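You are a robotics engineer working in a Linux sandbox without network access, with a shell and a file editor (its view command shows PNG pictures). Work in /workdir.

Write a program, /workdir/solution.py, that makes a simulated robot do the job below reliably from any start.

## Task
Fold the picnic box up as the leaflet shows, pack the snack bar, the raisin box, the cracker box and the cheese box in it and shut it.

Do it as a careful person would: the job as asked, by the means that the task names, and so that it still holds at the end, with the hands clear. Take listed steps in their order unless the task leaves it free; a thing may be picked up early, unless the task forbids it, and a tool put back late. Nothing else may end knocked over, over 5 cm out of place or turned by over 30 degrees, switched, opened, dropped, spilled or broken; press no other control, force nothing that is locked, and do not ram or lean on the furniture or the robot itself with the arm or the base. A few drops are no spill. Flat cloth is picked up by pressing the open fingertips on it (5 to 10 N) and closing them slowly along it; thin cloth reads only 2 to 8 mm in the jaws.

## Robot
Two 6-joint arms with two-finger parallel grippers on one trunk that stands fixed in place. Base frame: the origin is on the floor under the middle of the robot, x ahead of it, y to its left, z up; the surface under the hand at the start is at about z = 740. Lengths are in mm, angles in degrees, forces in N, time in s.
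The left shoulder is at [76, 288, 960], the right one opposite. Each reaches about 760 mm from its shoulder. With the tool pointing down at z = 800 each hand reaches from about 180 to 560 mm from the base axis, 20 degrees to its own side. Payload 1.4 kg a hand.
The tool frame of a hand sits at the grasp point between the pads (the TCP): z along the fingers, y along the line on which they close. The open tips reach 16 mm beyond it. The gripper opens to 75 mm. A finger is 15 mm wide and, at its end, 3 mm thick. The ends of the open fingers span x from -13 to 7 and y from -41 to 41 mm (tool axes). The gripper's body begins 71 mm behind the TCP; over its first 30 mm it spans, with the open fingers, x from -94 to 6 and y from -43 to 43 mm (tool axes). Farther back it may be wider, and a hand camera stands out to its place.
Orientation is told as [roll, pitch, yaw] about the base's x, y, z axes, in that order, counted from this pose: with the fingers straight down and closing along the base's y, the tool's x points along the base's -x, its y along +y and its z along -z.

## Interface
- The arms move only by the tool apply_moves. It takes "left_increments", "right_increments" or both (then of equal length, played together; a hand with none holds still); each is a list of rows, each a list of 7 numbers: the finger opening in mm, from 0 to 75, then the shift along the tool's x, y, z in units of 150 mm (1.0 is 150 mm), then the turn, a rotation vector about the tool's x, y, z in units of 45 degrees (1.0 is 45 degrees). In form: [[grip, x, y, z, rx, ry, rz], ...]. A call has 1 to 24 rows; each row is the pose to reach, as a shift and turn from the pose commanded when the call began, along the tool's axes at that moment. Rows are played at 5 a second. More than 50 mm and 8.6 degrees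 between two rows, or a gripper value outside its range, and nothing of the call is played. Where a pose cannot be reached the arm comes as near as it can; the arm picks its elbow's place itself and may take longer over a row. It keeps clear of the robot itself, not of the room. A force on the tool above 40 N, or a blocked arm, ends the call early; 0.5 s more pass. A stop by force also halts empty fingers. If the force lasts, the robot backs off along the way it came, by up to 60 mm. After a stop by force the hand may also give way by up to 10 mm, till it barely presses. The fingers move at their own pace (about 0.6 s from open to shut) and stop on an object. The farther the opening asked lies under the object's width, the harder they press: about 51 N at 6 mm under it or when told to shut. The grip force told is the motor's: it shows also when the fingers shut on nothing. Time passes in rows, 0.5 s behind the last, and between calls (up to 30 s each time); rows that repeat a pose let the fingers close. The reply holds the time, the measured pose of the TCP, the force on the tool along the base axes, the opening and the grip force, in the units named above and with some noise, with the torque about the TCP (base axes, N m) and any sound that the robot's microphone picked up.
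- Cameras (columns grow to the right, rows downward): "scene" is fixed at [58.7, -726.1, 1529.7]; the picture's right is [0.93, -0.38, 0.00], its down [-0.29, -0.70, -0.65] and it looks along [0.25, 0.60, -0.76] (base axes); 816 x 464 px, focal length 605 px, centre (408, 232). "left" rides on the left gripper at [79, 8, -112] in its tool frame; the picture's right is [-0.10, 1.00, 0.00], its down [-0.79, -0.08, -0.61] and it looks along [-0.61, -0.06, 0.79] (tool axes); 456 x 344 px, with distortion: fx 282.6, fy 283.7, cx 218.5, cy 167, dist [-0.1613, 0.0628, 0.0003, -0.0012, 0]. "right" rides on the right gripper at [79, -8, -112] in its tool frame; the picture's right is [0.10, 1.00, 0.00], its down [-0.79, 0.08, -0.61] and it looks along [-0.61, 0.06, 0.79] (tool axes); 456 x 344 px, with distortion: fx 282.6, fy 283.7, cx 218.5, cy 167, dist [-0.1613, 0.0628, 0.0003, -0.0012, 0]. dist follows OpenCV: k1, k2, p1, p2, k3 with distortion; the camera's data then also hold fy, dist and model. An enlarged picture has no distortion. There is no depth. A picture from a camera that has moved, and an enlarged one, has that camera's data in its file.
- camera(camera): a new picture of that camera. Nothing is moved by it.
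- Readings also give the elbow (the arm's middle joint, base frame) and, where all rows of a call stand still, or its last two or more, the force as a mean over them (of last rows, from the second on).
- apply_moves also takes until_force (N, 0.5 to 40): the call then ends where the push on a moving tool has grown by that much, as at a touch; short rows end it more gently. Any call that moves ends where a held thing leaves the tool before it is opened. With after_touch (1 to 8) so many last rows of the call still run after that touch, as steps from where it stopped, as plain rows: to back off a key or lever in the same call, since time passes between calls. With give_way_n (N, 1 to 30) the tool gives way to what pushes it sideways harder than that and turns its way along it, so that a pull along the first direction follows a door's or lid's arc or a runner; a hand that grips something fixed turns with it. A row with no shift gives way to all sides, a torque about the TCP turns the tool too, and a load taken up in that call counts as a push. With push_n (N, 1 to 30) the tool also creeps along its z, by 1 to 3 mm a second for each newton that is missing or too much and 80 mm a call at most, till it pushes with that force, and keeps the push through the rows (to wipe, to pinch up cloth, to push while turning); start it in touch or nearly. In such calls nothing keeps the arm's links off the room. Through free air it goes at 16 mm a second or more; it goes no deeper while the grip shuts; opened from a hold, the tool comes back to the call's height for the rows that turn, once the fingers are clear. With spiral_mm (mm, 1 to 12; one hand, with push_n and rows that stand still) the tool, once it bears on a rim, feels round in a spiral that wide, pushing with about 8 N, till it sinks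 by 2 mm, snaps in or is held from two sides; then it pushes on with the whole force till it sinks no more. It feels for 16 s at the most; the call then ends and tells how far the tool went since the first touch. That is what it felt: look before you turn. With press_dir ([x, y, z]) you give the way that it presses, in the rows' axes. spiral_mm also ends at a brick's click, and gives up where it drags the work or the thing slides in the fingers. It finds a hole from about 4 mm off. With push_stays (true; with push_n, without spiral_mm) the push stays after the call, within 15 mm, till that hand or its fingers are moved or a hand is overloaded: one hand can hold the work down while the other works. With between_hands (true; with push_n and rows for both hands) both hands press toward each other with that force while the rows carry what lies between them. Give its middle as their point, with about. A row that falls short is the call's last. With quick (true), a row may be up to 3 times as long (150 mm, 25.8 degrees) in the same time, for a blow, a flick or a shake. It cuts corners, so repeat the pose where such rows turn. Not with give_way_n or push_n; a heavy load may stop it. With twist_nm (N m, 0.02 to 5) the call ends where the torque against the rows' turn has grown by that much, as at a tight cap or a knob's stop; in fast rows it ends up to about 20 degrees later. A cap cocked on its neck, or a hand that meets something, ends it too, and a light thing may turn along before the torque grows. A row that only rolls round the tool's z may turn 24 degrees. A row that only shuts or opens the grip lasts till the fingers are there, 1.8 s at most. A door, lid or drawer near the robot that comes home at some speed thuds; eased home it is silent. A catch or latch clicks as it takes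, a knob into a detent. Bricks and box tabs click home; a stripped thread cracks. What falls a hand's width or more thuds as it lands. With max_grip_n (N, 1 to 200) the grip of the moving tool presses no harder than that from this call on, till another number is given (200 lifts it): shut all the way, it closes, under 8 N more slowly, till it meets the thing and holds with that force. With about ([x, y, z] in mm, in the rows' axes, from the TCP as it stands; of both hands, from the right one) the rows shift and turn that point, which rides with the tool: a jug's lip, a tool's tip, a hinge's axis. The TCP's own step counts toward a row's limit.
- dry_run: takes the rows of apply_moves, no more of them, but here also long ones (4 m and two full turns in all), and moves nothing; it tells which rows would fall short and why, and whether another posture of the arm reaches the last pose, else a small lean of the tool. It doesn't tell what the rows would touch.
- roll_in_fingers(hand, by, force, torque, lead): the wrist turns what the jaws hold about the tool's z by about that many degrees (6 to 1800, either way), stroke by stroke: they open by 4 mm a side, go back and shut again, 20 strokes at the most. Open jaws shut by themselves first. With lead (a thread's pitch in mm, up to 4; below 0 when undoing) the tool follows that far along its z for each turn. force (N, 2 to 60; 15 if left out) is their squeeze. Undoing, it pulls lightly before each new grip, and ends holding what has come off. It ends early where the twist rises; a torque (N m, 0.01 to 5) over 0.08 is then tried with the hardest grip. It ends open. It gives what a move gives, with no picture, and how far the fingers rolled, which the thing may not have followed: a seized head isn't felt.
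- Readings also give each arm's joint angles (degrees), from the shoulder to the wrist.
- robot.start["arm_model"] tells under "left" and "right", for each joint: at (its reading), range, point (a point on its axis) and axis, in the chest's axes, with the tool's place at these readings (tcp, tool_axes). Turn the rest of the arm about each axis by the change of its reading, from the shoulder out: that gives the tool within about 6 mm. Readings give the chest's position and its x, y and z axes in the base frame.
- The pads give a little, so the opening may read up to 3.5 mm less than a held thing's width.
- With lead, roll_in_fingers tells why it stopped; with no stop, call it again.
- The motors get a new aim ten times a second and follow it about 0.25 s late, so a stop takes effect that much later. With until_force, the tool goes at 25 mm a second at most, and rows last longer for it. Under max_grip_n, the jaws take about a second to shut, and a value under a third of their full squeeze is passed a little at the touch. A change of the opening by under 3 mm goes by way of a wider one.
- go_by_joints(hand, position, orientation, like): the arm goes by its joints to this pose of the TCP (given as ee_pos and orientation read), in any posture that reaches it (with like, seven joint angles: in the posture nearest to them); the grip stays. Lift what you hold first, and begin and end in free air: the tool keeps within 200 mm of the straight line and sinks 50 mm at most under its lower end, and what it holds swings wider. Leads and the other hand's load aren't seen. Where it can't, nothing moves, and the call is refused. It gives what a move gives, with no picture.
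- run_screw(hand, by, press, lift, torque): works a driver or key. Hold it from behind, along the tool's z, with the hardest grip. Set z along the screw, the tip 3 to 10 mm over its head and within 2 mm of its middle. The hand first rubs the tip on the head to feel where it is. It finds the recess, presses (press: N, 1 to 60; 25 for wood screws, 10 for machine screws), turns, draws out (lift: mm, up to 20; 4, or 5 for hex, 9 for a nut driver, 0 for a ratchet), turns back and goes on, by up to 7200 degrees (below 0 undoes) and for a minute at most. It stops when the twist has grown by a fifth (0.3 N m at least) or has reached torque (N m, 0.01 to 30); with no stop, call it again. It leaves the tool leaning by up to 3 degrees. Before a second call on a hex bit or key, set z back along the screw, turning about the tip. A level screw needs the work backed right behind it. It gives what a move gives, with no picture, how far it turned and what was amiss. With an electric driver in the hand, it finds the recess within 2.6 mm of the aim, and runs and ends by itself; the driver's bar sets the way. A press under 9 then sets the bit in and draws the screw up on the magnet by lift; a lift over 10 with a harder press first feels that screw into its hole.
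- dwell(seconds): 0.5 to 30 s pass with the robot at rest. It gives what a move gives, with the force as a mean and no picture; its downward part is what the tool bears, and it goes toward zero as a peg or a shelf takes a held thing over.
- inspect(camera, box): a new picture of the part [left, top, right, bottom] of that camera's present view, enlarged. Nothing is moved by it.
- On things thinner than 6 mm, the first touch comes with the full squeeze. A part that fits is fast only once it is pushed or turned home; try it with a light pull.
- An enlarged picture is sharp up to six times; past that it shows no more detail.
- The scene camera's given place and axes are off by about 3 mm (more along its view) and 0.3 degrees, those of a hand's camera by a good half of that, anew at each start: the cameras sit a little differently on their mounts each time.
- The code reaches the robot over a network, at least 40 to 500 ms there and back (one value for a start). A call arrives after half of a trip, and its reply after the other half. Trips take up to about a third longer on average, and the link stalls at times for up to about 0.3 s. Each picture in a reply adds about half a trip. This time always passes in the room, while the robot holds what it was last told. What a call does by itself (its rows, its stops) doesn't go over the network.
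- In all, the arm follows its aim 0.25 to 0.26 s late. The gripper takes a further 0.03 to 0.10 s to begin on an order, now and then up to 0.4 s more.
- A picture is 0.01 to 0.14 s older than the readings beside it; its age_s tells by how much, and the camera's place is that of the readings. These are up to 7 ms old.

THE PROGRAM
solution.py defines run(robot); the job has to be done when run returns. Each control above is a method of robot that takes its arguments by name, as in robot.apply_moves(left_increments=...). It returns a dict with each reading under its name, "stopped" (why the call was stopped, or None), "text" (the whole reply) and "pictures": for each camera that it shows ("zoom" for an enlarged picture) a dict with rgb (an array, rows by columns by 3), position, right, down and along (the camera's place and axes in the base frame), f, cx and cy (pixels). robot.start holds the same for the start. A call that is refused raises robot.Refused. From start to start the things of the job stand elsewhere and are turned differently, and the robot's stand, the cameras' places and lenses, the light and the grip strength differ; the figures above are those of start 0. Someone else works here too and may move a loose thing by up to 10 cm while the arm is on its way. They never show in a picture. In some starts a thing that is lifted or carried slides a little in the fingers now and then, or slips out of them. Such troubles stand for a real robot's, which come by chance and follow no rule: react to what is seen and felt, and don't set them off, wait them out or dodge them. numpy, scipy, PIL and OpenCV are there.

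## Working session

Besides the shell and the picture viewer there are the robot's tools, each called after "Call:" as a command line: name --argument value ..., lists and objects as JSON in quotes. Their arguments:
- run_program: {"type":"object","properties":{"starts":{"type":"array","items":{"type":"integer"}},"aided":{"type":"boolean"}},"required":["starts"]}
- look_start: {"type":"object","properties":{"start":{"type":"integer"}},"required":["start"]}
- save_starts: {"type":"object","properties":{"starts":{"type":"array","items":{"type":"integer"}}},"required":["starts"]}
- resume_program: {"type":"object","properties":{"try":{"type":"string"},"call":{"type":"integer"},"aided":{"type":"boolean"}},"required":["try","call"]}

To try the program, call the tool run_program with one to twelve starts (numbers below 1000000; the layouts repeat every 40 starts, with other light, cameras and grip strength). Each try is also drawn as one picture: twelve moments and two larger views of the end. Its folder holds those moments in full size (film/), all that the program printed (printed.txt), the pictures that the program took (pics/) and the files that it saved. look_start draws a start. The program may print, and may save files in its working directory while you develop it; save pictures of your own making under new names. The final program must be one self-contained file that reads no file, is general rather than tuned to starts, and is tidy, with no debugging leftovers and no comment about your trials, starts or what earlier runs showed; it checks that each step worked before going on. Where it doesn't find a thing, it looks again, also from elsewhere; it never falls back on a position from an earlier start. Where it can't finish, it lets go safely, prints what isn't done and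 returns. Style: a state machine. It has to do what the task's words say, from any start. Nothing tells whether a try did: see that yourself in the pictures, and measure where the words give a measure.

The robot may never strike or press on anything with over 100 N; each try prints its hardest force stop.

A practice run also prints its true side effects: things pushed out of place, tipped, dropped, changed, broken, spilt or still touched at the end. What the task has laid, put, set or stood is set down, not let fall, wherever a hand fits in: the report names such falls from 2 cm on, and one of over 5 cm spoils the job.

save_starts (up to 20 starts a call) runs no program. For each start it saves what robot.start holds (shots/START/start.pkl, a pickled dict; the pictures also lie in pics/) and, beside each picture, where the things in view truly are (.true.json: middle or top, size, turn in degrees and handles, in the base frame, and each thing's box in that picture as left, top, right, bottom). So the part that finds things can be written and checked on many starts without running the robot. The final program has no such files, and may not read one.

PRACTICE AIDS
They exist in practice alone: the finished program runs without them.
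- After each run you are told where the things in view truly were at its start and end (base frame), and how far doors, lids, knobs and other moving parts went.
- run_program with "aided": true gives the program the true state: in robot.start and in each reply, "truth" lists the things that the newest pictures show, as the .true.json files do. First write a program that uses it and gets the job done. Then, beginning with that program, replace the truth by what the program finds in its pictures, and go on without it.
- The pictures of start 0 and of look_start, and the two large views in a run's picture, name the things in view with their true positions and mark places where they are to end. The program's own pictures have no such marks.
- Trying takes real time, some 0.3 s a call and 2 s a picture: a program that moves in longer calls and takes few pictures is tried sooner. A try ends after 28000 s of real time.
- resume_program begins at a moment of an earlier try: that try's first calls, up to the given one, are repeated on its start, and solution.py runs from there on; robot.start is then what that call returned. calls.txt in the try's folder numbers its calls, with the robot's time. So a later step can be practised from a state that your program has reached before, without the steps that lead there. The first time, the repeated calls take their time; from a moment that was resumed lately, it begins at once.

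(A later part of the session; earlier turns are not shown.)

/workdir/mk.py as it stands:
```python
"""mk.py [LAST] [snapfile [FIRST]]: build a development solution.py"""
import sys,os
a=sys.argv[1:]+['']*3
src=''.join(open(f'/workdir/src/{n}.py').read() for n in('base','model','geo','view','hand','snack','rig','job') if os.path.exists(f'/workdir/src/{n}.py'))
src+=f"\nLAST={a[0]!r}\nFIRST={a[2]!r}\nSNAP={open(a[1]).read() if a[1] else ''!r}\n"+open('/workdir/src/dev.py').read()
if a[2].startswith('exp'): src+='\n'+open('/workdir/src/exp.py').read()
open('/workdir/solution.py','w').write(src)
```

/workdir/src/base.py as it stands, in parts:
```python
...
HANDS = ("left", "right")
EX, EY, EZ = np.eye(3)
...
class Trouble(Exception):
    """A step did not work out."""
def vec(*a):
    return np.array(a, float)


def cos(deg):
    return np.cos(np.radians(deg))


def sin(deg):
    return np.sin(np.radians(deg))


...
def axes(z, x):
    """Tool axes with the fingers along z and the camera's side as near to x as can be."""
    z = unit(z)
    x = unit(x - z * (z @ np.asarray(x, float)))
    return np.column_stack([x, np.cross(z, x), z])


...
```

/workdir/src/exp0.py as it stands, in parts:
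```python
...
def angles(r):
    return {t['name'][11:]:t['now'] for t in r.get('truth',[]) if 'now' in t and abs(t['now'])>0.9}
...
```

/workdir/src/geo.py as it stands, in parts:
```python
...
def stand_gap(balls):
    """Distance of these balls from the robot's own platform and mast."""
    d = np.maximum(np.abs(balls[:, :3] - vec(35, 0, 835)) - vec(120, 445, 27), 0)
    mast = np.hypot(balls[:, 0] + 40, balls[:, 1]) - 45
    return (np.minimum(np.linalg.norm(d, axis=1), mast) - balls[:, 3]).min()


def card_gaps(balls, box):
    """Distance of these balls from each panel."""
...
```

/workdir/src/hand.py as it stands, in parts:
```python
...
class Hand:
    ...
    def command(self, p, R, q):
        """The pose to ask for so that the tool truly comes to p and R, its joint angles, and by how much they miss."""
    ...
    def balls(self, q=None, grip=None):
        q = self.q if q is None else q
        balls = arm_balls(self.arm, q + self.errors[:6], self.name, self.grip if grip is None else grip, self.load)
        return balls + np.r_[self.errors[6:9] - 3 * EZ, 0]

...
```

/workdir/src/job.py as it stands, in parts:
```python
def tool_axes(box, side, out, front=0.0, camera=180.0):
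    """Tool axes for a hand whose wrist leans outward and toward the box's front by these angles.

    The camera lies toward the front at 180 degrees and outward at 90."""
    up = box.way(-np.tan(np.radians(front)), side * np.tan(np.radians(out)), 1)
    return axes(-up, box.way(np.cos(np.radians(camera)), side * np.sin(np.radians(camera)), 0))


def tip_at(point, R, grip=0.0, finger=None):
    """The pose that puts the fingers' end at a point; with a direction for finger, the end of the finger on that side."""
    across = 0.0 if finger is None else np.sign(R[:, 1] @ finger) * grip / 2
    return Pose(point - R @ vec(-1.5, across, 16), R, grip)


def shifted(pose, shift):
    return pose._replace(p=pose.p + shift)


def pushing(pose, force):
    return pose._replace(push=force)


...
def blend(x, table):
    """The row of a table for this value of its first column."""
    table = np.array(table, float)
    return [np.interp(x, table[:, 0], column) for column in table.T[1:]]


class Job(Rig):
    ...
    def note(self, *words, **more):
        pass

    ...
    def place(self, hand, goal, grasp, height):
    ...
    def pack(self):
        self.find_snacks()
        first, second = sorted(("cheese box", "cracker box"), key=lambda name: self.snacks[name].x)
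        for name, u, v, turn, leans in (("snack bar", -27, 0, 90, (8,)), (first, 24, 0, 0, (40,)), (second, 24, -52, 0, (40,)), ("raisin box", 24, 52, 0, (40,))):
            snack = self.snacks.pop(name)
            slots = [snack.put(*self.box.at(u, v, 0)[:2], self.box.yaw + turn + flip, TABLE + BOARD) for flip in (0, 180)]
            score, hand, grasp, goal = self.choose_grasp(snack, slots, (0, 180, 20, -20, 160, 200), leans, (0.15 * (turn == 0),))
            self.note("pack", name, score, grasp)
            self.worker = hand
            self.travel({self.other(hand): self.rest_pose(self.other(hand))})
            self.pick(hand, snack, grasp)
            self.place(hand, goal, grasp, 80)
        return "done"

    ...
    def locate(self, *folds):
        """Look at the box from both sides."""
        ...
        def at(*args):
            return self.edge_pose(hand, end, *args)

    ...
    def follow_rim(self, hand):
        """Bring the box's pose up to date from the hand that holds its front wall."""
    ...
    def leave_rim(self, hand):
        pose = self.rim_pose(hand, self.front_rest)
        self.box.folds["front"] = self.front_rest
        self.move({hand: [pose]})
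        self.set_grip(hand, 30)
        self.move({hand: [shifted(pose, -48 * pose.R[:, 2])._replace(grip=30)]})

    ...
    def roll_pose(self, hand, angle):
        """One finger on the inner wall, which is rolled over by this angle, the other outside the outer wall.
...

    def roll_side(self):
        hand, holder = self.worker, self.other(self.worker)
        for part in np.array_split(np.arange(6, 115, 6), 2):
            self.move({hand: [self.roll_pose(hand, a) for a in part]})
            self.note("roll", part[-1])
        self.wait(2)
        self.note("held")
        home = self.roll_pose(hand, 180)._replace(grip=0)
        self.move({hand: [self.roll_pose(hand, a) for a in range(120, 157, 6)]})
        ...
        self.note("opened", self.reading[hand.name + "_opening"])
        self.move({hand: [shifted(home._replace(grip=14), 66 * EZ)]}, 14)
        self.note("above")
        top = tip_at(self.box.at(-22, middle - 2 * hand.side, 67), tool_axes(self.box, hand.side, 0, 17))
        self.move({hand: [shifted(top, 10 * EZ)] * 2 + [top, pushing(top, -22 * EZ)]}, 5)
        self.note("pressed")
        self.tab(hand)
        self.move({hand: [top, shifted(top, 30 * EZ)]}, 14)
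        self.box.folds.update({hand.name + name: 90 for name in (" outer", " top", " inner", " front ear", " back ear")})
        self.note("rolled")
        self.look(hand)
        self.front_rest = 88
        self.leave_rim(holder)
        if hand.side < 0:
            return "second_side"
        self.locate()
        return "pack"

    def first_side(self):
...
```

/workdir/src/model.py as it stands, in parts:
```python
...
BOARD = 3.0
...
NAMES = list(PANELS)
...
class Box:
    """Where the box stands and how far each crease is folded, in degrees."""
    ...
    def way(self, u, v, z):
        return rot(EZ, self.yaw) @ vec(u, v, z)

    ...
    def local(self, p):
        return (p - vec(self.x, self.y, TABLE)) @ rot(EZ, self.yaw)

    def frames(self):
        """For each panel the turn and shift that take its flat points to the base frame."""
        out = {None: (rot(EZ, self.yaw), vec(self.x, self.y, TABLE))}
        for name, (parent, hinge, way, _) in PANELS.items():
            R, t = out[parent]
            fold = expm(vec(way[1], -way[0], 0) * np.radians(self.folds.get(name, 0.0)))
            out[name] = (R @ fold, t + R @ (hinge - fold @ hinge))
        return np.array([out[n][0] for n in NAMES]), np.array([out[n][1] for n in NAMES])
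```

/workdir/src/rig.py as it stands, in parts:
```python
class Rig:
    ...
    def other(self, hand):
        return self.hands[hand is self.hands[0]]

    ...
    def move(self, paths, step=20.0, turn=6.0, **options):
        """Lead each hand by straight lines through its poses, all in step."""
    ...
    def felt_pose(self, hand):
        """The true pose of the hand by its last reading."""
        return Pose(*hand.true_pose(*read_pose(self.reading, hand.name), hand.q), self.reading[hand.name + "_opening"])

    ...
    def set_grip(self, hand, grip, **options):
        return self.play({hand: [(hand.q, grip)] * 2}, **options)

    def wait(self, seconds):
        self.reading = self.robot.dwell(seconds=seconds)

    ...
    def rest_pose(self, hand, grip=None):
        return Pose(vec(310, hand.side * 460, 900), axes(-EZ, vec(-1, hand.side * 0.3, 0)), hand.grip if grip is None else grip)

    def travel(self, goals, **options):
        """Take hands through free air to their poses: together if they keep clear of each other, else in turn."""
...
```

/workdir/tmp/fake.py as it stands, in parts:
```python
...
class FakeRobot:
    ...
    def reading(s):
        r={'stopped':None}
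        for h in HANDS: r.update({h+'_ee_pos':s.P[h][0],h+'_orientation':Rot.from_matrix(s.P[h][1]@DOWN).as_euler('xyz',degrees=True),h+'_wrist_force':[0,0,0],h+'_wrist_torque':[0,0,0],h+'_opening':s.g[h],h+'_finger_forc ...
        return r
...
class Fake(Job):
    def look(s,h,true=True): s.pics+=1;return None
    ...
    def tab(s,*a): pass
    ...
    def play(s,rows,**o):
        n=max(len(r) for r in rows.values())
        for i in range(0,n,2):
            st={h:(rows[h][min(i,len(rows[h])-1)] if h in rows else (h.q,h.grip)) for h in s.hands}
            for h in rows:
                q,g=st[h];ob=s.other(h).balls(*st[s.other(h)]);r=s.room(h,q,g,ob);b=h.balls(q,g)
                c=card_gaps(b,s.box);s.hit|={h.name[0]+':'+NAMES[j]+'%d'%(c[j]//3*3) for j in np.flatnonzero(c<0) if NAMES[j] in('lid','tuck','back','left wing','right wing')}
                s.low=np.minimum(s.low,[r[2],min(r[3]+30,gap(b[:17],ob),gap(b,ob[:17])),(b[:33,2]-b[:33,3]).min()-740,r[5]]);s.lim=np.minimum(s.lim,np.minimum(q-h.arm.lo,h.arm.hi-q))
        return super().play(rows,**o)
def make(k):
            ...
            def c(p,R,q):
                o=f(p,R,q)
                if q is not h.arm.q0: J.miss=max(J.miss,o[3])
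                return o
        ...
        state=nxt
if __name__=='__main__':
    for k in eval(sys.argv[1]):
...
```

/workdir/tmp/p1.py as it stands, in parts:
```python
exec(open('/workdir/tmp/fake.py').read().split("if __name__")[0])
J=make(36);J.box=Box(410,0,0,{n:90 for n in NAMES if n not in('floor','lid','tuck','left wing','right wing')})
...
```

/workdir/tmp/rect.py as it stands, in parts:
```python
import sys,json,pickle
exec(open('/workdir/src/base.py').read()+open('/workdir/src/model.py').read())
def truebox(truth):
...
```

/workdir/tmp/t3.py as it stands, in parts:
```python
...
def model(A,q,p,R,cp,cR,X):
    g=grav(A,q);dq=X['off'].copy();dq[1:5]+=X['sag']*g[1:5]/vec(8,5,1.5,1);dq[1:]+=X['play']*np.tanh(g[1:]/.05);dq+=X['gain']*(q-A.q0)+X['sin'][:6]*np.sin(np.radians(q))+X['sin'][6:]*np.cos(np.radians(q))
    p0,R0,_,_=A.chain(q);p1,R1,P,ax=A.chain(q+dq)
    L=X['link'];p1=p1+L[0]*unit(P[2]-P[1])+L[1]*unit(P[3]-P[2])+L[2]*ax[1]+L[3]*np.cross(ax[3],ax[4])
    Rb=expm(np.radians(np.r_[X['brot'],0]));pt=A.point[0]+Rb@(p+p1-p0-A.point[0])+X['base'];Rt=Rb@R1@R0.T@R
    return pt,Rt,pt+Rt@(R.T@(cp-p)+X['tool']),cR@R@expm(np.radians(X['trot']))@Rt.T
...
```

Call:
resume_program --try "048_start36" --call 166 --aided true

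```text
start 36: the program ran to its end; ended at 449 s after 80 calls; force stops 0; side effects: none; picture: runs/052_start36/film.png
truly, at the start (base frame, mm): picnic box middle [418.0, 38.0, 741.0], turned -93.0 degrees; snack bar middle [623.0, 368.0, 750.0], turned 67.0 degrees; picnic box inside top [422.0, 38.0, 743.0], turned -93.0 degrees; raisin box middle [390.0, 379.0, 768.0], turned -180.0 degrees; cracker box middle [508.0, -349.0, 768.0], turned -51.0 degrees; cheese box middle [389.0, -328.0, 765.0], turned 152.0 degrees; picnic box left outer wall middle [425.0, 178.0, 741.0], turned to 0.0 degrees (shut 90.0, open 0.0); picnic box left wall top middle [427.0, 212.0, 741.0], turned to 0.0 degrees (shut 90.0, open 0.0); picnic box left front ear middle [328.0, 177.0, 741.0], turned to -0.0 degrees (shut 90.0, open 0.0); picnic box left inner wall middle [429.0, 247.0, 741.0], turned to 0.0 degrees (shut 90.0, open 0.0); picnic box left back ear middle [522.0, 168.0, 741.0], turned to 0.0 degrees (shut 90.0, open 0.0); picnic box front wall middle [321.0, 43.0, 741.0], turned to 0.0 degrees (shut 90.0, open 0.0); picnic box right front ear middle [315.0, -92.0, 741.0], turned to -0.0 degrees (shut 90.0, open 0.0); picnic box back wall middle [516.0, 33.0, 741.0], turned to -0.0 degrees (shut 90.0, open 0.0); picnic box right outer wall middle [411.0, -102.0, 741.0], turned to 0.0 degrees (shut 90.0, open 0.0); picnic box right wall top middle [409.0, -137.0, 741.0], turned to 0.0 degrees (shut 90.0, open 0.0)
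truly, at the end (base frame, mm): picnic box middle [412.0, -10.0, 741.0], turned -92.0 degrees; snack bar middle [381.0, 461.0, 750.0], turned 45.0 degrees; picnic box inside top [416.0, -10.0, 743.0], turned -92.0 degrees; raisin box middle [503.0, 467.0, 768.0], turned -165.0 degrees; cracker box middle [393.0, -453.0, 768.0], turned -15.0 degrees; cheese box middle [505.0, -455.0, 765.0], turned 164.0 degrees; picnic box right wall top middle [408.0, -115.0, 804.0], turned to 93.4 degrees (shut 90.0, open 0.0); picnic box left wall top middle [416.0, 95.0, 806.0], turned to 69.8 degrees (shut 90.0, open 0.0); picnic box right lid wing middle [481.0, -133.0, 871.0], turned to 0.0 degrees (shut 90.0, open 0.0); picnic box left lid wing middle [490.0, 108.0, 871.0], turned to 0.0 degrees (shut 90.0, open 0.0); picnic box left front ear middle [378.0, 97.0, 773.0], turned to 89.6 degrees (shut 90.0, open 0.0); picnic box right front ear middle [370.0, -113.0, 773.0], turned to 89.6 degrees (shut 90.0, open 0.0); picnic box right outer wall middle [408.0, -118.0, 773.0], turned to 89.6 degrees (shut 90.0, open 0.0); picnic box left outer wall middle [416.0, 99.0, 773.0], turned to 89.8 degrees (shut 90.0, open 0.0); picnic box left inner wall middle [415.0, 91.0, 776.0], turned to 107.7 degrees (shut 90.0, open 0.0); picnic box right inner wall middle [408.0, -111.0, 773.0], turned to 86.0 degrees (shut 90.0, open 0.0)
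truly, parts that move: picnic box left outer wall turns from 90 (shut) to 0 (open) degrees: 0 at the start, 0 to 90.4 on the way, 89.8 at the end; picnic box left wall top turns from 90 (shut) to 0 (open) degrees: 0 at the start, 0 to 98.1 on the way, 69.8 at the end; picnic box left front ear turns from 90 (shut) to 0 (open) degrees: -0 at the start, -0 to 90 on the way, 89.6 at the end; picnic box left inner wall turns from 90 (shut) to 0 (open) degrees: 0 at the start, 0 to 109.9 on the way, 107.7 at the end; picnic box left back ear turns from 90 (shut) to 0 (open) degrees: 0 at the start, 0 to 90 on the way, 89.6 at the end; picnic box front wall turns from 90 (shut) to 0 (open) degrees: 0 at the start, 0 to 87.6 on the way, 87.3 at the end; picnic box right front ear turns from 90 (shut) to 0 (open) degrees: -0 at the start, -0 to 89.8 on the way, 89.6 at the end; picnic box back wall turns from 90 (shut) to 0 (open) degrees: -0 at the start, -0 to 86 on the way, 86 at the end
94 RI86 RO90 LO10 RBE90 LFE88 LBE75
218 follow [407.8, -13.7, -2.2] tip [-23, 227, 26] d [-1, 2, -2] a 0 F [2, 2, -1] H 14 | 411 -10 -2 LI5 RFE90 fr88 LT5 RT94 RI86 RO90 LO10 RBE90 LFE88 LBE75
220 half tip [-23, 175, 86] d [-1, 0, 0] a 0 F [3, 3, -2] H 13 | 411 -10 -2 LI9 RFE90 LT16 fr88 RT94 RI86 RO90 LO41 LFE88 RBE90 LBE81
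221 follow [408.1, -14.2, -2.3] tip [-24, 110, 109] d [-2, -2, 0] a 0 F [3, 1, 0] H 13 | 411 -10 -2 LI7 RFE90 LT14 fr88 RT94 RI86 RO90 LFE89 LO80 LBE88
222 upright tip [-24, 111, 109] d [-2, -2, 0] a 0 F [0, 1, 0] H 17 | 411 -10 -2 LI6 RFE90 LT14 fr88 RT94 RI86 RO90 LFE89 LO80 LBE88
== roll_side 222 t 413.9
223 roll 60 tip [-24, 98, 66] d [-2, -2, 1] a 0 F [0, 0, 5] H 16 | 411 -10 -2 LT44 LFE90 LI12 LO90 RFE90 fr88 RI86 RT94 LBE90 RO90 RBE90
224 roll 114 tip [-23, 100, 44] d [-1, 2, -5] a 1 F [1, 0, 6] H 16 | 411 -10 -2 LFE89 LT91 LO88 LI37 RFE90 fr87 LBE89 RI86 RT94 RO90 RBE90
225 held tip [-23, 100, 43] d [-1, 3, -6] a 1 F [0, -1, 6] H 15 | 411 -10 -2 LFE89 LT92 LO88 LI38 RFE90 fr87 LBE89 RI86 RT94 RO90 RBE90
226 near tip [-22, 92, 17] d [0, -2, 0] a 0 F [-3, 1, 2] H 16 | 411 -10 -2 LFE90 LI58 LO89 LT98 RFE90 fr87 LBE90 RI86 RT94 RO90 RBE90
226 tab 89.0 98.1 58.1 [75.7  5.8] open 31.5 0.8 [-3, 1, 2]
   ! 227 stopped in row 3 (left hand): the held thing left the tool; the commanded pose is now the 
229 tab 89.2 76.2 94.4 [91.1  3.5] open 17.3 7.9 [2, -2, 3]
   ! 230 stopped in row 2 (left hand): the held thing left the tool; the commanded pose is now the 
232 tab 9.5 89.9 69.3 109.5 [100.4   3.3] open 10.1 5.9 [1, -2, 5]
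233 tab 9.5 89.9 69.3 109.5 [100.4   3.3] open 10.1 5.5 [0, -2, 6]
234 tab 0 90.0 70.2 109.9 [101.8   3.1] open 8.6 48.9 [0, 0, 3]
235 tab 14 89.8 69.6 108.1 [99.2  3.3] open 14.6 0.7 [0, 0, 2]
236 opened 16.3 tip [-22, 104, 14] d [0, -1, -1] a 0 F [1, -2, 0] H 16 | 411 -10 -2 LFE90 LO90 LI108 LT70 RFE90 fr87 LBE90 RI86 RT93 RO90 RBE90
237 above tip [-24, 105, 80] d [-2, 0, -1] a 0 F [0, 0, -1] H 17 | 411 -10 -2 LT70 RFE90 LFE90 LI108 fr87 LO90 RI86 RT93 RO90 LBE90
238 pressed tip [-28, 103, 63] d [-6, 2, -4] a 0 F [0, 1, 26] H 15 | 411 -10 -2 LT70 LFE90 RFE90 LI107 LO90 fr87 RI86 RT93 RO90 LBE90
238 tab 89.8 70.4 107.2 [99.   3.2] open 0.0 43.9 [0, 1, 26]
239 rolled tip [-22, 102, 96] d [0, 1, -1] a 0 F [0, 0, -1] H 17 | 411 -10 -2 LT70 RFE90 fr87 LFE90 LI108 RI86 RT93 LO90 RO90 LBE90
246 measure 64 est 402.9 -15.3 -2.3 {} sd [0.4, 0.5, 0.2] | 412 -10 -2 RT93 LT70 LFE90 RFE90 RO90 LO90 LI108 RI86
== pack 246 t 448.2
```

```bash
cd /workdir; grep -A27 "== roll_side 175" runs/052_start36/printed.txt | cut -c1-170
```

```text
== roll_side 175 t 343.1
176 roll 60 tip [-24, -98, 66] d [-2, 2, 1] a 0 F [-2, 0, 3] H 14 | 411 -3 -2 RT52 RI12 RFE90 LFE88 RO90 fr87 RBE92 LBE75
177 roll 114 tip [-24, -106, 42] d [-2, -8, -7] a 2 F [1, 1, 4] H 13 | 411 -3 -2 RFE89 RT86 RO88 RI50 LFE88 RBE89 fr88 LBE75
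178 held tip [-24, -106, 41] d [-2, -9, -8] a 2 F [1, 1, 3] H 13 | 411 -3 -2 RFE89 RT88 RO88 RI50 LFE88 RBE89 fr88 LBE75
179 near tip [-23, -96, 17] d [-1, -1, 0] a 0 F [-1, -1, 3] H 13 | 411 -3 -2 RFE90 RI60 RO89 RT96 LFE88 RBE90 fr88 LBE75 ba86
179 tab 88.9 96.2 59.8 [75.5  6.2] open 31.7 0.1 [-1, -1, 3]
180 tab 90.3 73.8 96.8 [91.1  3.5] open 17.1 11.8 [0, 0, 5]
   ! 181 stopped in row 2 (right hand): the held thing left the tool; the commanded pose is now the
183 tab 13 89.5 70.9 103.7 [95.7  3.5] open 13.9 6.2 [-3, -1, 6]
   ! 184 stopped in row 2 (right hand): the held thing left the tool; the commanded pose is now the
   ! 185 stopped in row 1 (right hand): the held thing left the tool; the commanded pose is now the
188 tab 12.3 89.9 69.4 109.1 [100.1   3.3] open 12.3 0.1 [0, 0, 1]
189 tab 11.6 89.9 69.4 109.1 [100.1   3.3] open 12.3 0.0 [0, 0, 0]
190 tab 10.9 89.9 69.4 109.2 [100.2   3.3] open 10.6 1.5 [0, 0, 1]
191 tab 10.2 89.9 69.4 109.2 [100.2   3.3] open 10.6 1.1 [0, -1, 0]
   ! 192 stopped in row 2 (right hand): the held thing left the tool; the commanded pose is now the
194 tab 9.5 89.9 69.4 109.4 [100.4   3.3] open 12.7 0.0 [-2, -3, 1]
   ! 195 stopped in row 2 (right hand): the held thing left the tool; the commanded pose is now the
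197 tab 8.8 90.2 69.6 110.4 [101.7   3.2] open 8.7 23.7 [1, 1, 2]
198 tab 8 90.1 69.8 110.3 [101.8   3.2] open 8.7 21.3 [0, -1, 1]
199 tab 5 90.0 69.8 110.3 [101.8   3.2] open 8.6 32.9 [2, 1, 1]
200 tab 10.5 89.8 71.9 107.4 [100.9   3. ] open 10.3 0.8 [0, 0, 0]
201 tab 12 89.8 73.4 105.7 [100.6   2.8] open 12.2 0.1 [0, 0, 0]
202 opened 16.1 tip [-22, -105, 15] d [0, 0, 0] a 0 F [0, 0, 0] H 13 | 412 -4 -2 RFE90 RO90 RI106 RT74 LFE88 RBE90 fr87 LBE75 ba86
203 above tip [-22, -105, 80] d [0, 0, -1] a 0 F [0, 0, -1] H 13 | 412 -4 -2 RT74 LFE88 RFE90 RI105 RO90 fr87 RBE90 LBE75
   ! 204 click, click heard: click, click
204 pressed tip [-25, -106, 62] d [-3, -2, -5] a 0 F [1, 0, 24] H 12 | 412 -4 -2 RT95 RFE90 LFE88 RI86 RO90 fr87 RBE90 LBE75
204 tab 89.6 94.9 85.5 [101.8   0.3] open 0.0 44.2 [1, 0, 24]
```

```bash
cd /workdir; python3 - <<'E'
s=open('src/job.py').read()
a=s.index("    def roll_side(self):")
b=s.index("        self.box.folds.update({hand.name + name: 90")
s=s[:a]+'''    def seat_tabs(self, hand):
        """Squeeze the rolled wall shut, ease it back so that its tabs find their slots, and press them home; True if they click."""
        home = self.roll_pose(hand, 180)._replace(grip=0)
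        self.move({hand: [pushing(self.roll_pose(hand, a), 3 * EZ)._replace(grip=0) for a in (162, 171, 180, 180)]})
        self.tab(hand)
        felt = self.felt_pose(hand)
        middle = self.box.local(felt.p + 16 * felt.R[:, 2])[1]
        self.move({hand: [shifted(home, -z * EZ)._replace(grip=10.1) for z in (0, 0, 1, 2, 3, 4, 5, 5, 5)]})
        self.tab(hand)
        top = tip_at(self.box.at(-22, middle - 1.5 * hand.side, 67), tool_axes(self.box, hand.side, 0, 17))
        self.move({hand: [shifted(home, -5 * EZ)._replace(grip=18), shifted(home, 66 * EZ)._replace(grip=18), shifted(top, 10 * EZ), shifted(top, 10 * EZ)]}, 16)
        self.tab(hand)
        self.move({hand: [top, pushing(top, -22 * EZ)]}, 5)
        self.note("pressed")
        self.tab(hand)
        clicked = "click" in str(self.reading.get("heard"))
        self.move({hand: [top, shifted(top, 30 * EZ)]}, 14)
        return clicked

    def roll_side(self):
        hand, holder = self.worker, self.other(self.worker)
        self.move({hand: [self.roll_pose(hand, a) for a in range(6, 115, 6)]})
        self.wait(2)
        self.note("held")
        self.move({hand: [self.roll_pose(hand, a) for a in range(120, 157, 6)]})
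        self.tab(hand)
        if not self.seat_tabs(hand):
            raise Trouble("the tabs do not click")
'''+s[b:]
open('src/job.py','w').write(s)
m=open('src/model.py').read()
m=m.replace('''    def frames(self):''','''    def folded(self, folds):
        return Box(self.x, self.y, self.yaw, {**self.folds, **folds})

    def on(self, name, u, v, z=BOARD / 2):
        """Where this point of the flat blank now is on its panel, and the panel's axes."""
        R, t = (part[NAMES.index(name)] for part in self.frames())
        return R @ vec(u, v, z) + t, R

    def frames(self):''')
open('src/model.py','w').write(m)
E
cat > tmp/l1.py <<'E'
exec(open('/workdir/tmp/fake.py').read().split("if __name__")[0])
J=make(36)
shut={s+' '+n:90 for s in HANDS for n in('outer','top','inner','front ear','back ear')}
J.box=Box(410,0,0,{**shut,'front':88,'back':87,'left wing':90,'right wing':90})
def tuck_pose(hand,box,s,cam,r,v):
    p,R=box.on('tuck',259+r,hand.side*v);radial,out=R[:,0],hand.side*R[:,1]
    z=-cos(s)*radial-sin(s)*out
    return tip_at(p,axes(z,cam*(cos(s)*out-sin(s)*radial)))
for x in (380,410,440):
  for hand in J.hands[:1]:
    for s in (30,45,55,65,75,90):
      for cam in (1,-1):
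        out=[];q=hand.arm.q0
        for ph,t in ((0,0),(3,30),(6,60),(9,90),(10,108)):
            box=J.box.folded({'lid':ph,'tuck':t});box.x=x
            pose=tuck_pose(hand,box,s,cam,36,68)
            _,_,q,miss=hand.command(pose.p,pose.R,q);b=hand.balls(q,3);c=card_gaps(b,box);c[NAMES.index('tuck')]=99
            out.append('%2d/%3d/%3d/%3d'%(min(99,miss),np.minimum(q-hand.arm.lo,hand.arm.hi-q).min(),c.min(),stand_gap(b[4:])))
        if sum(int(o[:2]) for o in out)<25: print(x,s,cam,' | '.join(out),q.round())
E
python3 tmp/l1.py
```

```text
380 55 -1  0/ 11/ 28/277 |  0/ 12/ 26/242 |  0/ 18/ 21/151 |  6/  0/  9/ 94 | 17/  0/ -1/101 [ 11.  31. 148. -86.  40.  65.]
380 65 -1  0/  9/ 22/272 |  0/ 12/ 18/241 |  0/ 18/ 15/160 |  3/  0/  6/113 | 11/  0/ -3/118 [  9.  34. 142. -86.  30.  65.]
380 75 1  0/ 13/ 39/265 |  0/ 18/ 35/234 |  0/ 23/ 30/139 |  5/  0/  9/ 78 | 19/  0/ -4/ 76 [  13.   35.  152.  -86.   24. -116.]
380 75 -1  0/  2/ 15/266 |  0/  7/ 11/229 |  0/ 16/  9/172 |  1/  0/  2/127 |  5/  0/ -5/133 [  8.  38. 136. -86.  21.  67.]
380 90 1  0/  3/ 33/235 |  0/  4/ 29/188 |  0/  5/ 23/138 |  0/  0/  5/105 |  6/  0/ -5/106 [   9.   39.  142.  -86.    7. -116.]
380 90 -1  6/  0/  6/263 |  4/  0/  2/229 |  0/  0/  0/190 |  0/  3/ -3/156 |  0/  3/ -5/161 [  7.  41. 125. -77.   7.  65.]
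410 55 -1  0/ 12/ 28/266 |  0/ 13/ 26/254 |  0/ 19/ 21/173 |  5/  0/  9/113 | 15/  0/ -1/122 [ 10.  35. 141. -86.  40.  67.]
410 65 -1  0/ 10/ 22/265 |  0/ 13/ 19/265 |  0/ 19/ 15/184 |  2/  0/  6/136 | 10/  0/ -3/142 [  8.  39. 135. -86.  30.  68.]
410 75 1  0/ 12/ 39/275 |  0/ 18/ 36/244 |  0/ 22/ 30/159 |  4/  0/  9/ 97 | 15/  0/ -5/ 98 [  12.   38.  145.  -86.   23. -116.]
410 75 -1  0/  3/ 15/264 |  0/  8/ 12/256 |  0/ 17/  9/199 |  0/  0/  2/155 |  4/  0/ -5/163 [  7.  42. 128. -86.  21.  70.]
410 90 1  0/  2/ 34/261 |  0/  3/ 30/213 |  0/  4/ 24/163 |  0/  0/  5/130 |  3/  0/ -5/131 [   8.   43.  135.  -86.    7. -116.]
410 90 -1  6/  0/  7/254 |  3/  0/  3/256 |  0/  0/  0/219 |  0/  2/ -3/186 |  0/  2/ -5/191 [  7.  44. 116. -72.   7.  65.]
440 45 -1  0/ 13/ 37/250 |  0/ 13/ 34/253 |  0/ 19/ 29/186 |  5/  0/ 12/114 | 19/  0/  0/124 [ 12.  36. 139. -86.  50.  70.]
440 55 -1  0/ 13/ 28/253 |  0/ 14/ 27/267 |  0/ 19/ 22/196 |  3/  0/  9/136 | 13/  0/ -1/145 [  9.  40. 134. -86.  39.  70.]
440 65 1  0/ 22/ 40/257 |  0/ 29/ 37/244 |  0/ 35/ 31/176 |  5/  0/ 12/100 | 15/  0/ -3/103 [  14.   39.  143.  -86.   34. -116.]
440 65 -1  0/ 11/ 23/253 |  0/ 13/ 19/278 |  0/ 19/ 15/210 |  0/  0/  6/161 |  8/  0/ -3/167 [  7.  43. 127. -86.  30.  71.]
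440 75 1  0/ 12/ 39/263 |  0/ 17/ 36/256 |  0/ 21/ 30/182 |  2/  0/  9/119 | 10/  0/ -5/122 [  11.   42.  137.  -86.   23. -116.]
440 75 -1  0/  4/ 16/252 |  0/  9/ 12/268 |  0/ 16/  9/226 |  0/  5/  3/185 |  3/  0/ -4/193 [  7.  47. 120. -86.  20.  74.]
440 90 1  0/  2/ 34/262 |  0/  2/ 30/239 |  0/  3/ 24/190 |  0/  3/  6/158 |  0/  0/ -5/156 [   8.   47.  128.  -86.    8. -115.]
440 90 -1  5/  0/  8/243 |  3/  0/  4/251 |  0/  0/  0/244 |  0/  2/ -2/215 |  0/  2/ -5/222 [  6.  48. 108. -67.   6.  65.]
```

```bash
cd /workdir; cat > tmp/l1.py <<'E'
exec(open('/workdir/tmp/fake.py').read().split("if __name__")[0])
J=make(36)
shut={s+' '+n:90 for s in HANDS for n in('outer','top','inner','front ear','back ear')}
J.box=Box(410,0,0,{**shut,'front':88,'back':87,'left wing':90,'right wing':90})
def tuck_pose(hand,box,s,cam,r,v):
    p,R=box.on('tuck',259+r,hand.side*v);radial,out=R[:,0],hand.side*R[:,1]
    z=-cos(s)*radial-sin(s)*out
    return tip_at(p,axes(z,cam*(cos(s)*out-sin(s)*radial)))
def rep(hand,pose,box,q,skip):
    _,_,q,miss=hand.command(pose.p,pose.R,q);b=hand.balls(q,pose.grip);c=card_gaps(b,box)
    for n in skip: c[NAMES.index(n)]=99
    return q,'%2d/%3d/%3d/%3d'%(min(99,miss),np.minimum(q-hand.arm.lo,hand.arm.hi-q).min(),c.min(),stand_gap(b[4:]))
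if __name__=='__main__':
 for x,yaw in ((390,0),(420,0),(420,-15),(450,0)):
  for hand in J.hands[:1]:
    for s in (35,45,55,65,75):
        out=[];q=hand.arm.q0
        for ph,t in ((0,0),(0,50),(0,75),(0,90),(0,100)):
            box=J.box.folded({'lid':ph,'tuck':t});box.x=x;box.yaw=yaw
            q,o=rep(hand,tuck_pose(hand,box,s,1,34,62),box,q,['tuck']);out.append(o)
        print(x,yaw,s,' | '.join(out),q.round())
E
python3 tmp/l1.py
```

```text
390 0 35  0/ 10/ 38/259 |  0/ 44/ 35/217 |  0/ 22/ 30/122 |  2/  0/ 17/ 60 | 12/  0/ 12/ 56 [ 41.  26. 155. -86.  96. -92.]
390 0 45  0/ 20/ 38/263 |  0/ 40/ 35/219 |  0/ 20/ 29/119 |  2/  0/ 15/ 67 | 12/  0/  8/ 63 [ 33.  25. 157. -86.  77. -95.]
390 0 55  0/ 30/ 38/264 |  0/ 38/ 34/217 |  0/ 20/ 29/119 |  2/  0/ 12/ 74 | 10/  0/  6/ 71 [ 25.  26. 155. -86.  59. -98.]
390 0 65  0/ 22/ 38/267 |  0/ 34/ 32/208 |  0/ 21/ 25/123 |  1/  0/ 11/ 85 |  7/  0/  5/ 83 [  19.   29.  152.  -86.   42. -100.]
390 0 75  0/ 13/ 37/269 |  0/ 21/ 31/200 |  0/ 18/ 21/131 |  0/  0/  9/101 |  4/  0/  4/ 98 [  14.   33.  147.  -86.   28. -101.]
420 0 35  0/  0/ 38/233 |  0/ 46/ 35/215 |  0/ 27/ 30/134 |  0/  0/ 16/ 71 | 10/  0/ 11/ 67 [ 37.  30. 150. -86.  92. -93.]
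420 0 45  0/ 13/ 38/252 |  0/ 44/ 35/219 |  0/ 26/ 30/133 |  0/  0/ 14/ 79 | 10/  0/  7/ 75 [ 29.  29. 150. -86.  74. -95.]
420 0 55  0/ 23/ 38/262 |  0/ 43/ 34/223 |  0/ 26/ 29/136 |  0/  0/ 12/ 89 |  8/  0/  5/ 87 [ 23.  31. 149. -86.  57. -98.]
420 0 65  0/ 22/ 38/267 |  0/ 33/ 33/227 |  0/ 24/ 25/143 |  0/  0/ 10/104 |  5/  0/  5/102 [ 17.  33. 145. -86.  41. -99.]
420 0 75  0/ 13/ 37/272 |  0/ 20/ 31/222 |  0/ 22/ 21/155 |  0/  2/ 10/125 |  2/  0/  3/121 [ 13.  37. 140. -86.  27. -98.]
420 -15 35 10/  0/ 38/224 |  0/ 34/ 35/220 |  0/ 30/ 30/154 |  0/  1/ 16/ 94 |  9/  0/ 10/ 89 [ 27.  33. 145. -86.  66. -95.]
420 -15 45  8/  0/ 38/224 |  0/ 31/ 34/227 |  0/ 28/ 29/163 |  0/  3/ 13/109 |  7/  0/  5/104 [ 21.  35. 143. -86.  50. -96.]
420 -15 55  6/  0/ 37/223 |  0/ 27/ 33/237 |  0/ 26/ 29/176 |  0/  5/ 12/129 |  4/  0/  3/122 [ 16.  38. 138. -86.  36. -96.]
420 -15 65  4/  0/ 36/222 |  0/ 19/ 32/252 |  0/ 18/ 26/194 |  0/  9/ 11/154 |  2/  0/  4/145 [ 13.  41. 132. -86.  23. -95.]
420 -15 75  4/  0/ 36/220 |  0/  8/ 31/270 |  0/  6/ 22/220 |  0/  6/ 11/182 |  0/  0/  3/173 [ 10.  45. 124. -86.  10. -92.]
450 0 35 39/  3/ 38/227 |  0/ 45/ 36/217 |  0/ 33/ 30/149 |  0/  2/ 17/ 90 |  8/  0/ 11/ 83 [ 33.  34. 143. -86.  88. -93.]
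450 0 45  0/  0/ 38/221 |  0/ 43/ 35/222 |  0/ 31/ 30/151 |  0/  2/ 14/ 98 |  8/  0/  6/ 93 [ 27.  34. 144. -86.  71. -95.]
450 0 55  0/ 14/ 38/242 |  0/ 42/ 34/230 |  0/ 29/ 29/156 |  0/  2/ 12/111 |  6/  0/  4/106 [ 21.  35. 142. -86.  55. -97.]
450 0 65  0/ 22/ 38/252 |  0/ 32/ 33/241 |  0/ 27/ 26/166 |  0/  4/ 11/130 |  3/  0/  4/124 [ 16.  38. 138. -86.  40. -97.]
450 0 75  0/ 12/ 38/259 |  0/ 20/ 32/245 |  0/ 22/ 22/180 |  0/  7/ 10/153 |  1/  0/  3/145 [ 12.  41. 132. -86.  27. -95.]
```

```bash
cd /workdir; python3 - <<'E'
s=open('src/job.py').read()
s=s.replace('''        self.note("rolled")
        self.look(hand)
        self.front_rest = 88
        self.leave_rim(holder)
        if hand.side < 0:
            return "second_side"
        self.locate()
        return "pack"
''','''        self.note("rolled")
        self.follow_rim(holder)
        self.front_rest = 88
        self.leave_rim(holder)
        self.box.folds["back"] = 86
        return "second_side" if hand.side < 0 else "pack"
''')
s=s.replace('''            self.place(hand, goal, grasp, 80)
        return "done"''','''            self.place(hand, goal, grasp, 80)
        return "first_wing"''')
s=s.rstrip('\n')+'''

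    # ---- the lid

    def tuck_pose(self, hand, lid, tuck, grip=0.0, down=0.0):
        """The fingers astride the end of the tuck flap, with the lid and the flap at these angles."""
        point, R = self.box.folded({"lid": lid, "tuck": tuck}).on("tuck", 293, hand.side * 62)
        radial, outward = R[:, 0], hand.side * R[:, 1]
        return pushing(tip_at(point, axes(-cos(55) * radial - sin(55) * outward, outward), grip), -down * EZ)

    def wing_pose(self, hand, angle, clear=0.0):
        """One finger on the outside of a wing that is folded by this angle, the other behind the lid."""
        hinge, R = self.box.on("lid", 211, hand.side * 96.5)
        up, outward, inside = R[:, 0], hand.side * R[:, 1], R[:, 2]
        normal = cos(angle) * inside - sin(angle) * outward
        point = hinge + 42 * (cos(angle) * outward + sin(angle) * inside) - (1.5 + 3 * max(cos(angle), 0) + 2 * sin(angle) + clear) * normal
        grip = (point - hinge) @ inside + np.interp(angle, (90, 125), (6, 1.5)) if angle > 90 else 48
        pose = tip_at(point, axes(-cos(25) * outward - sin(25) * up, -up), grip, inside)
        return pushing(pose, np.interp(angle, (0, 20, 100, 140), (0, 3, 3, 0)) * normal)

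    def fold_wing(self, hand):
        self.worker, holder = hand, self.other(hand)
        folds = self.box.folds
        astride = self.tuck_pose(holder, folds.get("lid", 0), folds.get("tuck", 0), 64)
        first = self.wing_pose(hand, 0, 22)
        self.travel({holder: shifted(astride, -50 * astride.R[:, 2]), hand: shifted(first, -45 * first.R[:, 2])})
        self.move({holder: [astride]}, 14)
        self.set_grip(holder, 0)
        folds.update({"lid": 0, "tuck": 0})
        self.move({holder: [self.tuck_pose(holder, 0, 0, down=6)], hand: [first]})
        self.note("tuck held", self.reading[holder.name + "_opening"])
        for part in np.array_split(np.arange(0, 161, 8), 2):
            self.move({hand: [self.wing_pose(hand, a) for a in part]})
            self.note("wing", part[-1], self.reading[hand.name + "_opening"])
        self.wait(3)
        self.note("creased")
        last = pushing(self.wing_pose(hand, 80), np.zeros(3))
        self.move({hand: [self.wing_pose(hand, a) for a in (140, 120, 100)] + [last, shifted(last, -45 * last.R[:, 2])]})
        folds[hand.name + " wing"] = 90
        self.note("wing in")

    def leave_tuck(self, hand, tuck):
        pose = self.tuck_pose(hand, 0, tuck, 40)
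        self.move({hand: [pose._replace(grip=0)]})
        self.set_grip(hand, 40)
        self.move({hand: [shifted(pose, -55 * pose.R[:, 2])]})
        self.box.folds["tuck"] = tuck
        self.note("left tuck")

    def first_wing(self):
        self.fold_wing(self.hands[1])
        self.leave_tuck(self.hands[0], 0)
        return "second_wing"

    def second_wing(self):
        hand, holder = self.hands
        self.fold_wing(hand)
        self.travel({hand: self.rest_pose(hand)})
        self.worker = holder
        self.move({holder: [self.tuck_pose(holder, -a / 25, a, down=5) for a in range(10, 91, 10)] + [self.tuck_pose(holder, -4, 95, down=5)]})
        self.wait(3)
        self.note("tuck creased")
        self.move({holder: [self.tuck_pose(holder, 0, a, down=3) for a in (80, 65)]})
        self.leave_tuck(holder, 52)
        return "shut_lid"

    def corner_pose(self, hand, lid, tuck, radius, lean, down=0.0):
        """One finger on the tuck flap and the other on the lid, both from outside, with these at these angles."""
        box = self.box.folded({"lid": lid, "tuck": tuck})
        R = tool_axes(box, hand.side, 12, lean, 90)
        front, (corner, axes_of_lid) = box.on("tuck", 259 + radius, hand.side * 20, -1.5)[0], box.on("lid", 259, 0, 0)
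        across = R[:, 1] * np.sign(R[:, 1] @ box.way(1, 0, 0))
        grip = np.clip((corner - front) @ axes_of_lid[:, 2] / (across @ axes_of_lid[:, 2]) + np.interp(tuck, (70, 100), (12, 0)), 0, 70)
        return pushing(tip_at(front, R, grip, -across), -down * EZ)

    def lid_pose(self, hand, lid, down=0.0):
        """The hinder finger on the lid near its front, the other out of the way."""
        point = self.box.folded({"lid": lid}).on("lid", 238, hand.side * 20, -1)[0]
        return pushing(tip_at(point, tool_axes(self.box, hand.side, 12, np.interp(lid, (70, 90), (36, 24)), 90), 60, self.box.way(1, 0, 0)), -down * EZ)

    def shut_lid(self):
        hand = self.worker
        course = ((0, 0, 50, 42, 0, 0), (1, 3, 70, 42, 0, 3), (2, 10, 92, 42, 0, 5), (3, 20, 109, 38, 0, 6), (4, 38, 111, 35, 12, 4), (5, 58, 111, 32, 28, 3), (6, 76, 108, 27, 36, 3))
        self.travel({hand: shifted(self.corner_pose(hand, *course[0][1:]), 35 * EZ)})
        for k in range(7):
            self.move({hand: [self.corner_pose(hand, *blend(max(0, k - part), course)) for part in (0.75, 0.5, 0.25, 0)]}, 12)
            self.note("corner", k, self.reading[hand.name + "_opening"])
        self.move({hand: [self.lid_pose(hand, 77, 3), self.lid_pose(hand, 77, 3), self.lid_pose(hand, 86, 4), self.lid_pose(hand, 94, 4)]}, 8)
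        self.note("down")
        self.move({hand: [self.lid_pose(hand, 94, 14)]})
        self.wait(5)
        self.note("shut")
        self.move({hand: [self.lid_pose(hand, 92), self.lid_pose(hand, 85), shifted(self.lid_pose(hand, 85), 90 * EZ)]}, 12)
        self.note("off")
        self.wait(5)
        self.look(None)
        self.note("end")
        return "done"
'''
open('src/job.py','w').write(s)
f=open('tmp/fake.py').read()
f=f.replace("r={'stopped':None}","r={'stopped':None,'heard':'click'}")
open('tmp/fake.py','w').write(f)
E
V=1 python3 tmp/fake.py "[36]" square_up | tail -12
```

```text
36 418 38 -3
  square_up      t  12 cpu  1 stand/arm/table/leaf [ 75 118  70 500] lim [129  72  49   6  72  31] miss 0.0 
  raise_back     t  21 cpu  1 stand/arm/table/leaf [ 94  56  66 500] lim [131  73  54  40  67  35] miss 0.0 
  crease_back    t  48 cpu  1 stand/arm/table/leaf [ 88 113  16 500] lim [119  55  26  25  24  20] miss 0.0  l:back-3 l:lid-6 r:right wing-12 r:right wing-3 r:right wing-6 r:right wing-9
  raise_front    t  20 cpu  1 stand/arm/table/leaf [158  90  42 500] lim [124  69  52  15  24  27] miss 0.0 
  crease_front   t  36 cpu  1 stand/arm/table/leaf [ 90 152   7 500] lim [126  51  25  11  28  20] miss 0.0 
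  first_ears     t  42 cpu  1 stand/arm/table/leaf [ 47 101  40 500] lim [125  79  29  32  30  20] miss 0.0 
  second_ears    t  37 cpu  1 stand/arm/table/leaf [ 70 101  40 500] lim [132  79  37  47  33  20] miss 0.0 
  first_side     t  16 cpu  0 stand/arm/table/leaf [116 156  30 500] lim [131  63  43  34  36  27] miss 0.0 
  roll_side      t  24 cpu  0 stand/arm/table/leaf [ 86  69  82 500] lim [134  82  40  49  47  60] miss 0.0 
  second_side    t  20 cpu  1 stand/arm/table/leaf [ 89 108  30 500] lim [123  66  41  32  37  60] miss 0.0 
  roll_side      t  24 cpu  0 stand/arm/table/leaf [ 55  67  83 500] lim [130  89  34  52  45  66] miss 0.0 AttributeError: 'NoneType' object has no attribute 'rint'

The above exception was the direct cause of the following exception:

Traceback (most recent call last):
  File "/workdir/tmp/fake.py", line 68, in <module>
    J=make(k);print(k,round(J.box.x),round(J.box.y),round(J.box.yaw));go(J,sys.argv[2],sys.argv[3] if len(sys.argv)>3 else 'done',len(eval(sys.argv[1]))<4)
                                                                      ~~^^^^^^^^^^^^^^^^^^^^^^^^^^^^^^^^^^^^^^^^^^^^^^^^^^^^^^^^^^^^^^^^^^^^^^^^^^^^^^^^^^^
  File "/workdir/tmp/fake.py", line 61, in go
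    try: nxt=getattr(J,state)()
             ~~~~~~~~~~~~~~~~^^
  File "<string>", line 1004, in pack
  File "/workdir/tmp/fake.py", line 27, in note
    if a[0] in('park','pack') and (a[2]<8 or VERBOSE): print('    ',a[0],a[1],round(a[2],1),*[np.round(x).astype(int) for x in a[3:]])
                                                                                              ~~~~~~~~^^^
TypeError: loop of ufunc does not support argument 0 of type NoneType which has no callable rint method
```

```bash
cd /workdir; V=1 python3 tmp/fake.py "[36]" clear_table | tail -9
```

```text
  roll_side      t  24 cpu  0 stand/arm/table/leaf [ 55  67  83 500] lim [130  89  34  52  45  66] miss 0.0 
     pack snack bar 17.6 [180   8   0]
     pack cracker box 16.7 [180  40   8]
     pack cheese box 15.5 [ 0 40  7]
     pack raisin box 16.8 [ 0 40  6]
  pack           t  81 cpu  7 stand/arm/table/leaf [ 55 129  47 500] lim [107  67  27   1  56  51] miss 0.0 
  first_wing     t  24 cpu  1 stand/arm/table/leaf [116 170 106 500] lim [121  70  59  11  20  17] miss 0.0  l:tuck-3 l:tuck-6 r:right wing-6
  second_wing    t  34 cpu  1 stand/arm/table/leaf [ 64 170 106 500] lim [122  68  11   3  20  23] miss 4.0  l:left wing-6 r:right wing-3 r:tuck-3 r:tuck-6
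  shut_lid       t  32 cpu  1 stand/arm/table/leaf [ 42 234 111 500] lim [107  71  34   0  48  43] miss 1.5 BAD r:tuck-3 r:tuck-6 r:tuck-9
```

```bash
cd /workdir; cat > tmp/l2.py <<'E'
exec(open('/workdir/tmp/l1.py').read().split("if __name__")[0])
J.box.folds['back']=86
course = ((0, 0, 50, 42, 0, 0), (1, 3, 70, 42, 0, 3), (2, 10, 92, 42, 0, 5), (3, 20, 109, 38, 0, 6), (4, 38, 111, 35, 12, 4), (5, 58, 111, 32, 28, 3), (6, 76, 108, 27, 36, 3))
hand=J.hands[1];q=hand.arm.q0
for c in course:
    pose=J.corner_pose(hand,*c[1:]);box=J.box.folded({'lid':c[1],'tuck':c[2]});q,o=rep(hand,pose,box,q,['tuck','lid']);print(c,round(pose.grip),J.box.local(pose.p).round(),o,q.round())
for a in (77,86,94):
    pose=J.lid_pose(hand,a);box=J.box.folded({'lid':a,'tuck':95});q,o=rep(hand,pose,box,q,['lid']);print(a,J.box.local(pose.p).round(),o,q.round())
E
python3 tmp/l2.py
```

```text
Traceback (most recent call last):
  File "/workdir/tmp/l2.py", line 1, in <module>
    exec(open('/workdir/tmp/l1.py').read().split("if __name__")[0])
    ~~~~^^^^^^^^^^^^^^^^^^^^^^^^^^^^^^^^^^^^^^^^^^^^^^^^^^^^^^^^^^^
  File "<string>", line 1
    exec(open('/workdir/tmp/fake.py').read().split("
                                                   ^
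SyntaxError: unterminated string literal (detected at line 1)
```

```bash
cd /workdir; sed -i "1s/.*/exec(open('\/workdir\/tmp\/l1.py').read().rsplit('if __name__',1)[0])/" tmp/l2.py; python3 tmp/l2.py
```

```text
(0, 0, 50, 42, 0, 0) 44 [ 74. -25. 240.]  9/  0/ 83/217 [ 34.  55.  22.  86.  80. -55.]
(1, 3, 70, 42, 0, 3) 52 [ 61. -25. 227.]  5/  0/ 77/218 [ 35.  54.  26.  86.  80. -54.]
(2, 10, 92, 42, 0, 5) 47 [ 39. -25. 206.]  0/  0/ 71/221 [ 36.  52.  33.  85.  80. -53.]
(3, 20, 109, 38, 0, 6) 40 [ 22. -25. 185.]  0/ 11/ 62/221 [ 37.  45.  52.  74.  80. -52.]
(4, 38, 111, 35, 12, 4) 38 [ -9. -25. 164.]  0/ 37/ 53/193 [ 43.  29.  84.  48.  89. -48.]
(5, 58, 111, 32, 28, 3) 36 [-36. -24. 132.]  0/ 63/ 47/157 [ 51.  21. 109.  22. 104. -45.]
(6, 76, 108, 27, 36, 3) 35 [-50. -24. 100.]  0/ 53/ 21/119 [ 56.  22. 120.   6. 113. -44.]
77 [-66. -24.  96.]  0/ 53/ 10/106 [ 56.  22. 120.  10. 110. -42.]
86 [-70. -24.  82.]  0/ 54/ 13/105 [ 55.  23. 118.  12. 105. -41.]
94 [-71. -25.  69.]  0/ 55/ 16/105 [ 54.  25. 118.  12. 102. -41.]
```

```bash
cd /workdir; python3 - <<'E'
s=open('src/job.py').read()
s=s.replace("R = tool_axes(box, hand.side, 12, lean, 90)","R = tool_axes(box, hand.side, np.interp(lid, (10, 60), (34, 15)), lean, 90)")
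s=s.replace("tool_axes(self.box, hand.side, 12, np.interp(lid, (70, 90), (36, 24)), 90)","tool_axes(self.box, hand.side, 15, np.interp(lid, (70, 90), (36, 24)), 90)")
s=s.replace("course = ((0, 0, 50, 42, 0, 0), (1, 3, 70, 42, 0, 3), (2, 10, 92, 42, 0, 5), (3, 20, 109, 38, 0, 6),","course = ((0, 0, 50, 42, 4, 0), (1, 3, 70, 42, 4, 3), (2, 10, 92, 42, 4, 5), (3, 20, 109, 38, 4, 6),")
open('src/job.py','w').write(s)
s=open('tmp/l2.py').read()
s=s.replace("course = ((0, 0, 50, 42, 0, 0), (1, 3, 70, 42, 0, 3), (2, 10, 92, 42, 0, 5), (3, 20, 109, 38, 0, 6),","course = ((0, 0, 50, 42, 4, 0), (1, 3, 70, 42, 4, 3), (2, 10, 92, 42, 4, 5), (3, 20, 109, 38, 4, 6),")
open('tmp/l2.py','w').write(s)
E
python3 tmp/l2.py | head -4;  V=1 python3 tmp/fake.py "[36]" clear_table | tail -3; python3 mk.py done runs/048_start36/snap_first_side_166.txt
```

```text
(0, 0, 50, 42, 4, 0) 44 [ 73. -30. 239.]  0/ 19/ 80/247 [ 27.  40.  51.  67.  62. -59.]
(1, 3, 70, 42, 4, 3) 52 [ 60. -30. 226.]  0/ 25/ 73/239 [ 28.  36.  61.  60.  62. -58.]
(2, 10, 92, 42, 4, 5) 47 [ 38. -30. 204.]  0/ 34/ 59/228 [ 30.  30.  75.  52.  63. -56.]
(3, 20, 109, 38, 4, 6) 39 [ 21. -29. 184.]  0/ 37/ 48/220 [ 32.  29.  81.  48.  67. -55.]
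  first_wing     t  24 cpu  1 stand/arm/table/leaf [116 170 106 500] lim [121  70  59  11  20  17] miss 0.0  l:tuck-3 l:tuck-6 r:right wing-6
  second_wing    t  34 cpu  1 stand/arm/table/leaf [ 64 170 106 500] lim [122  68  11   3  20  23] miss 4.0  l:left wing-6 r:right wing-3 r:tuck-3 r:tuck-6
  shut_lid       t  31 cpu  1 stand/arm/table/leaf [ 40 243 110 500] lim [108  66  33  21  44  40] miss 0.0 BAD r:tuck-3 r:tuck-6 r:tuck-9
```

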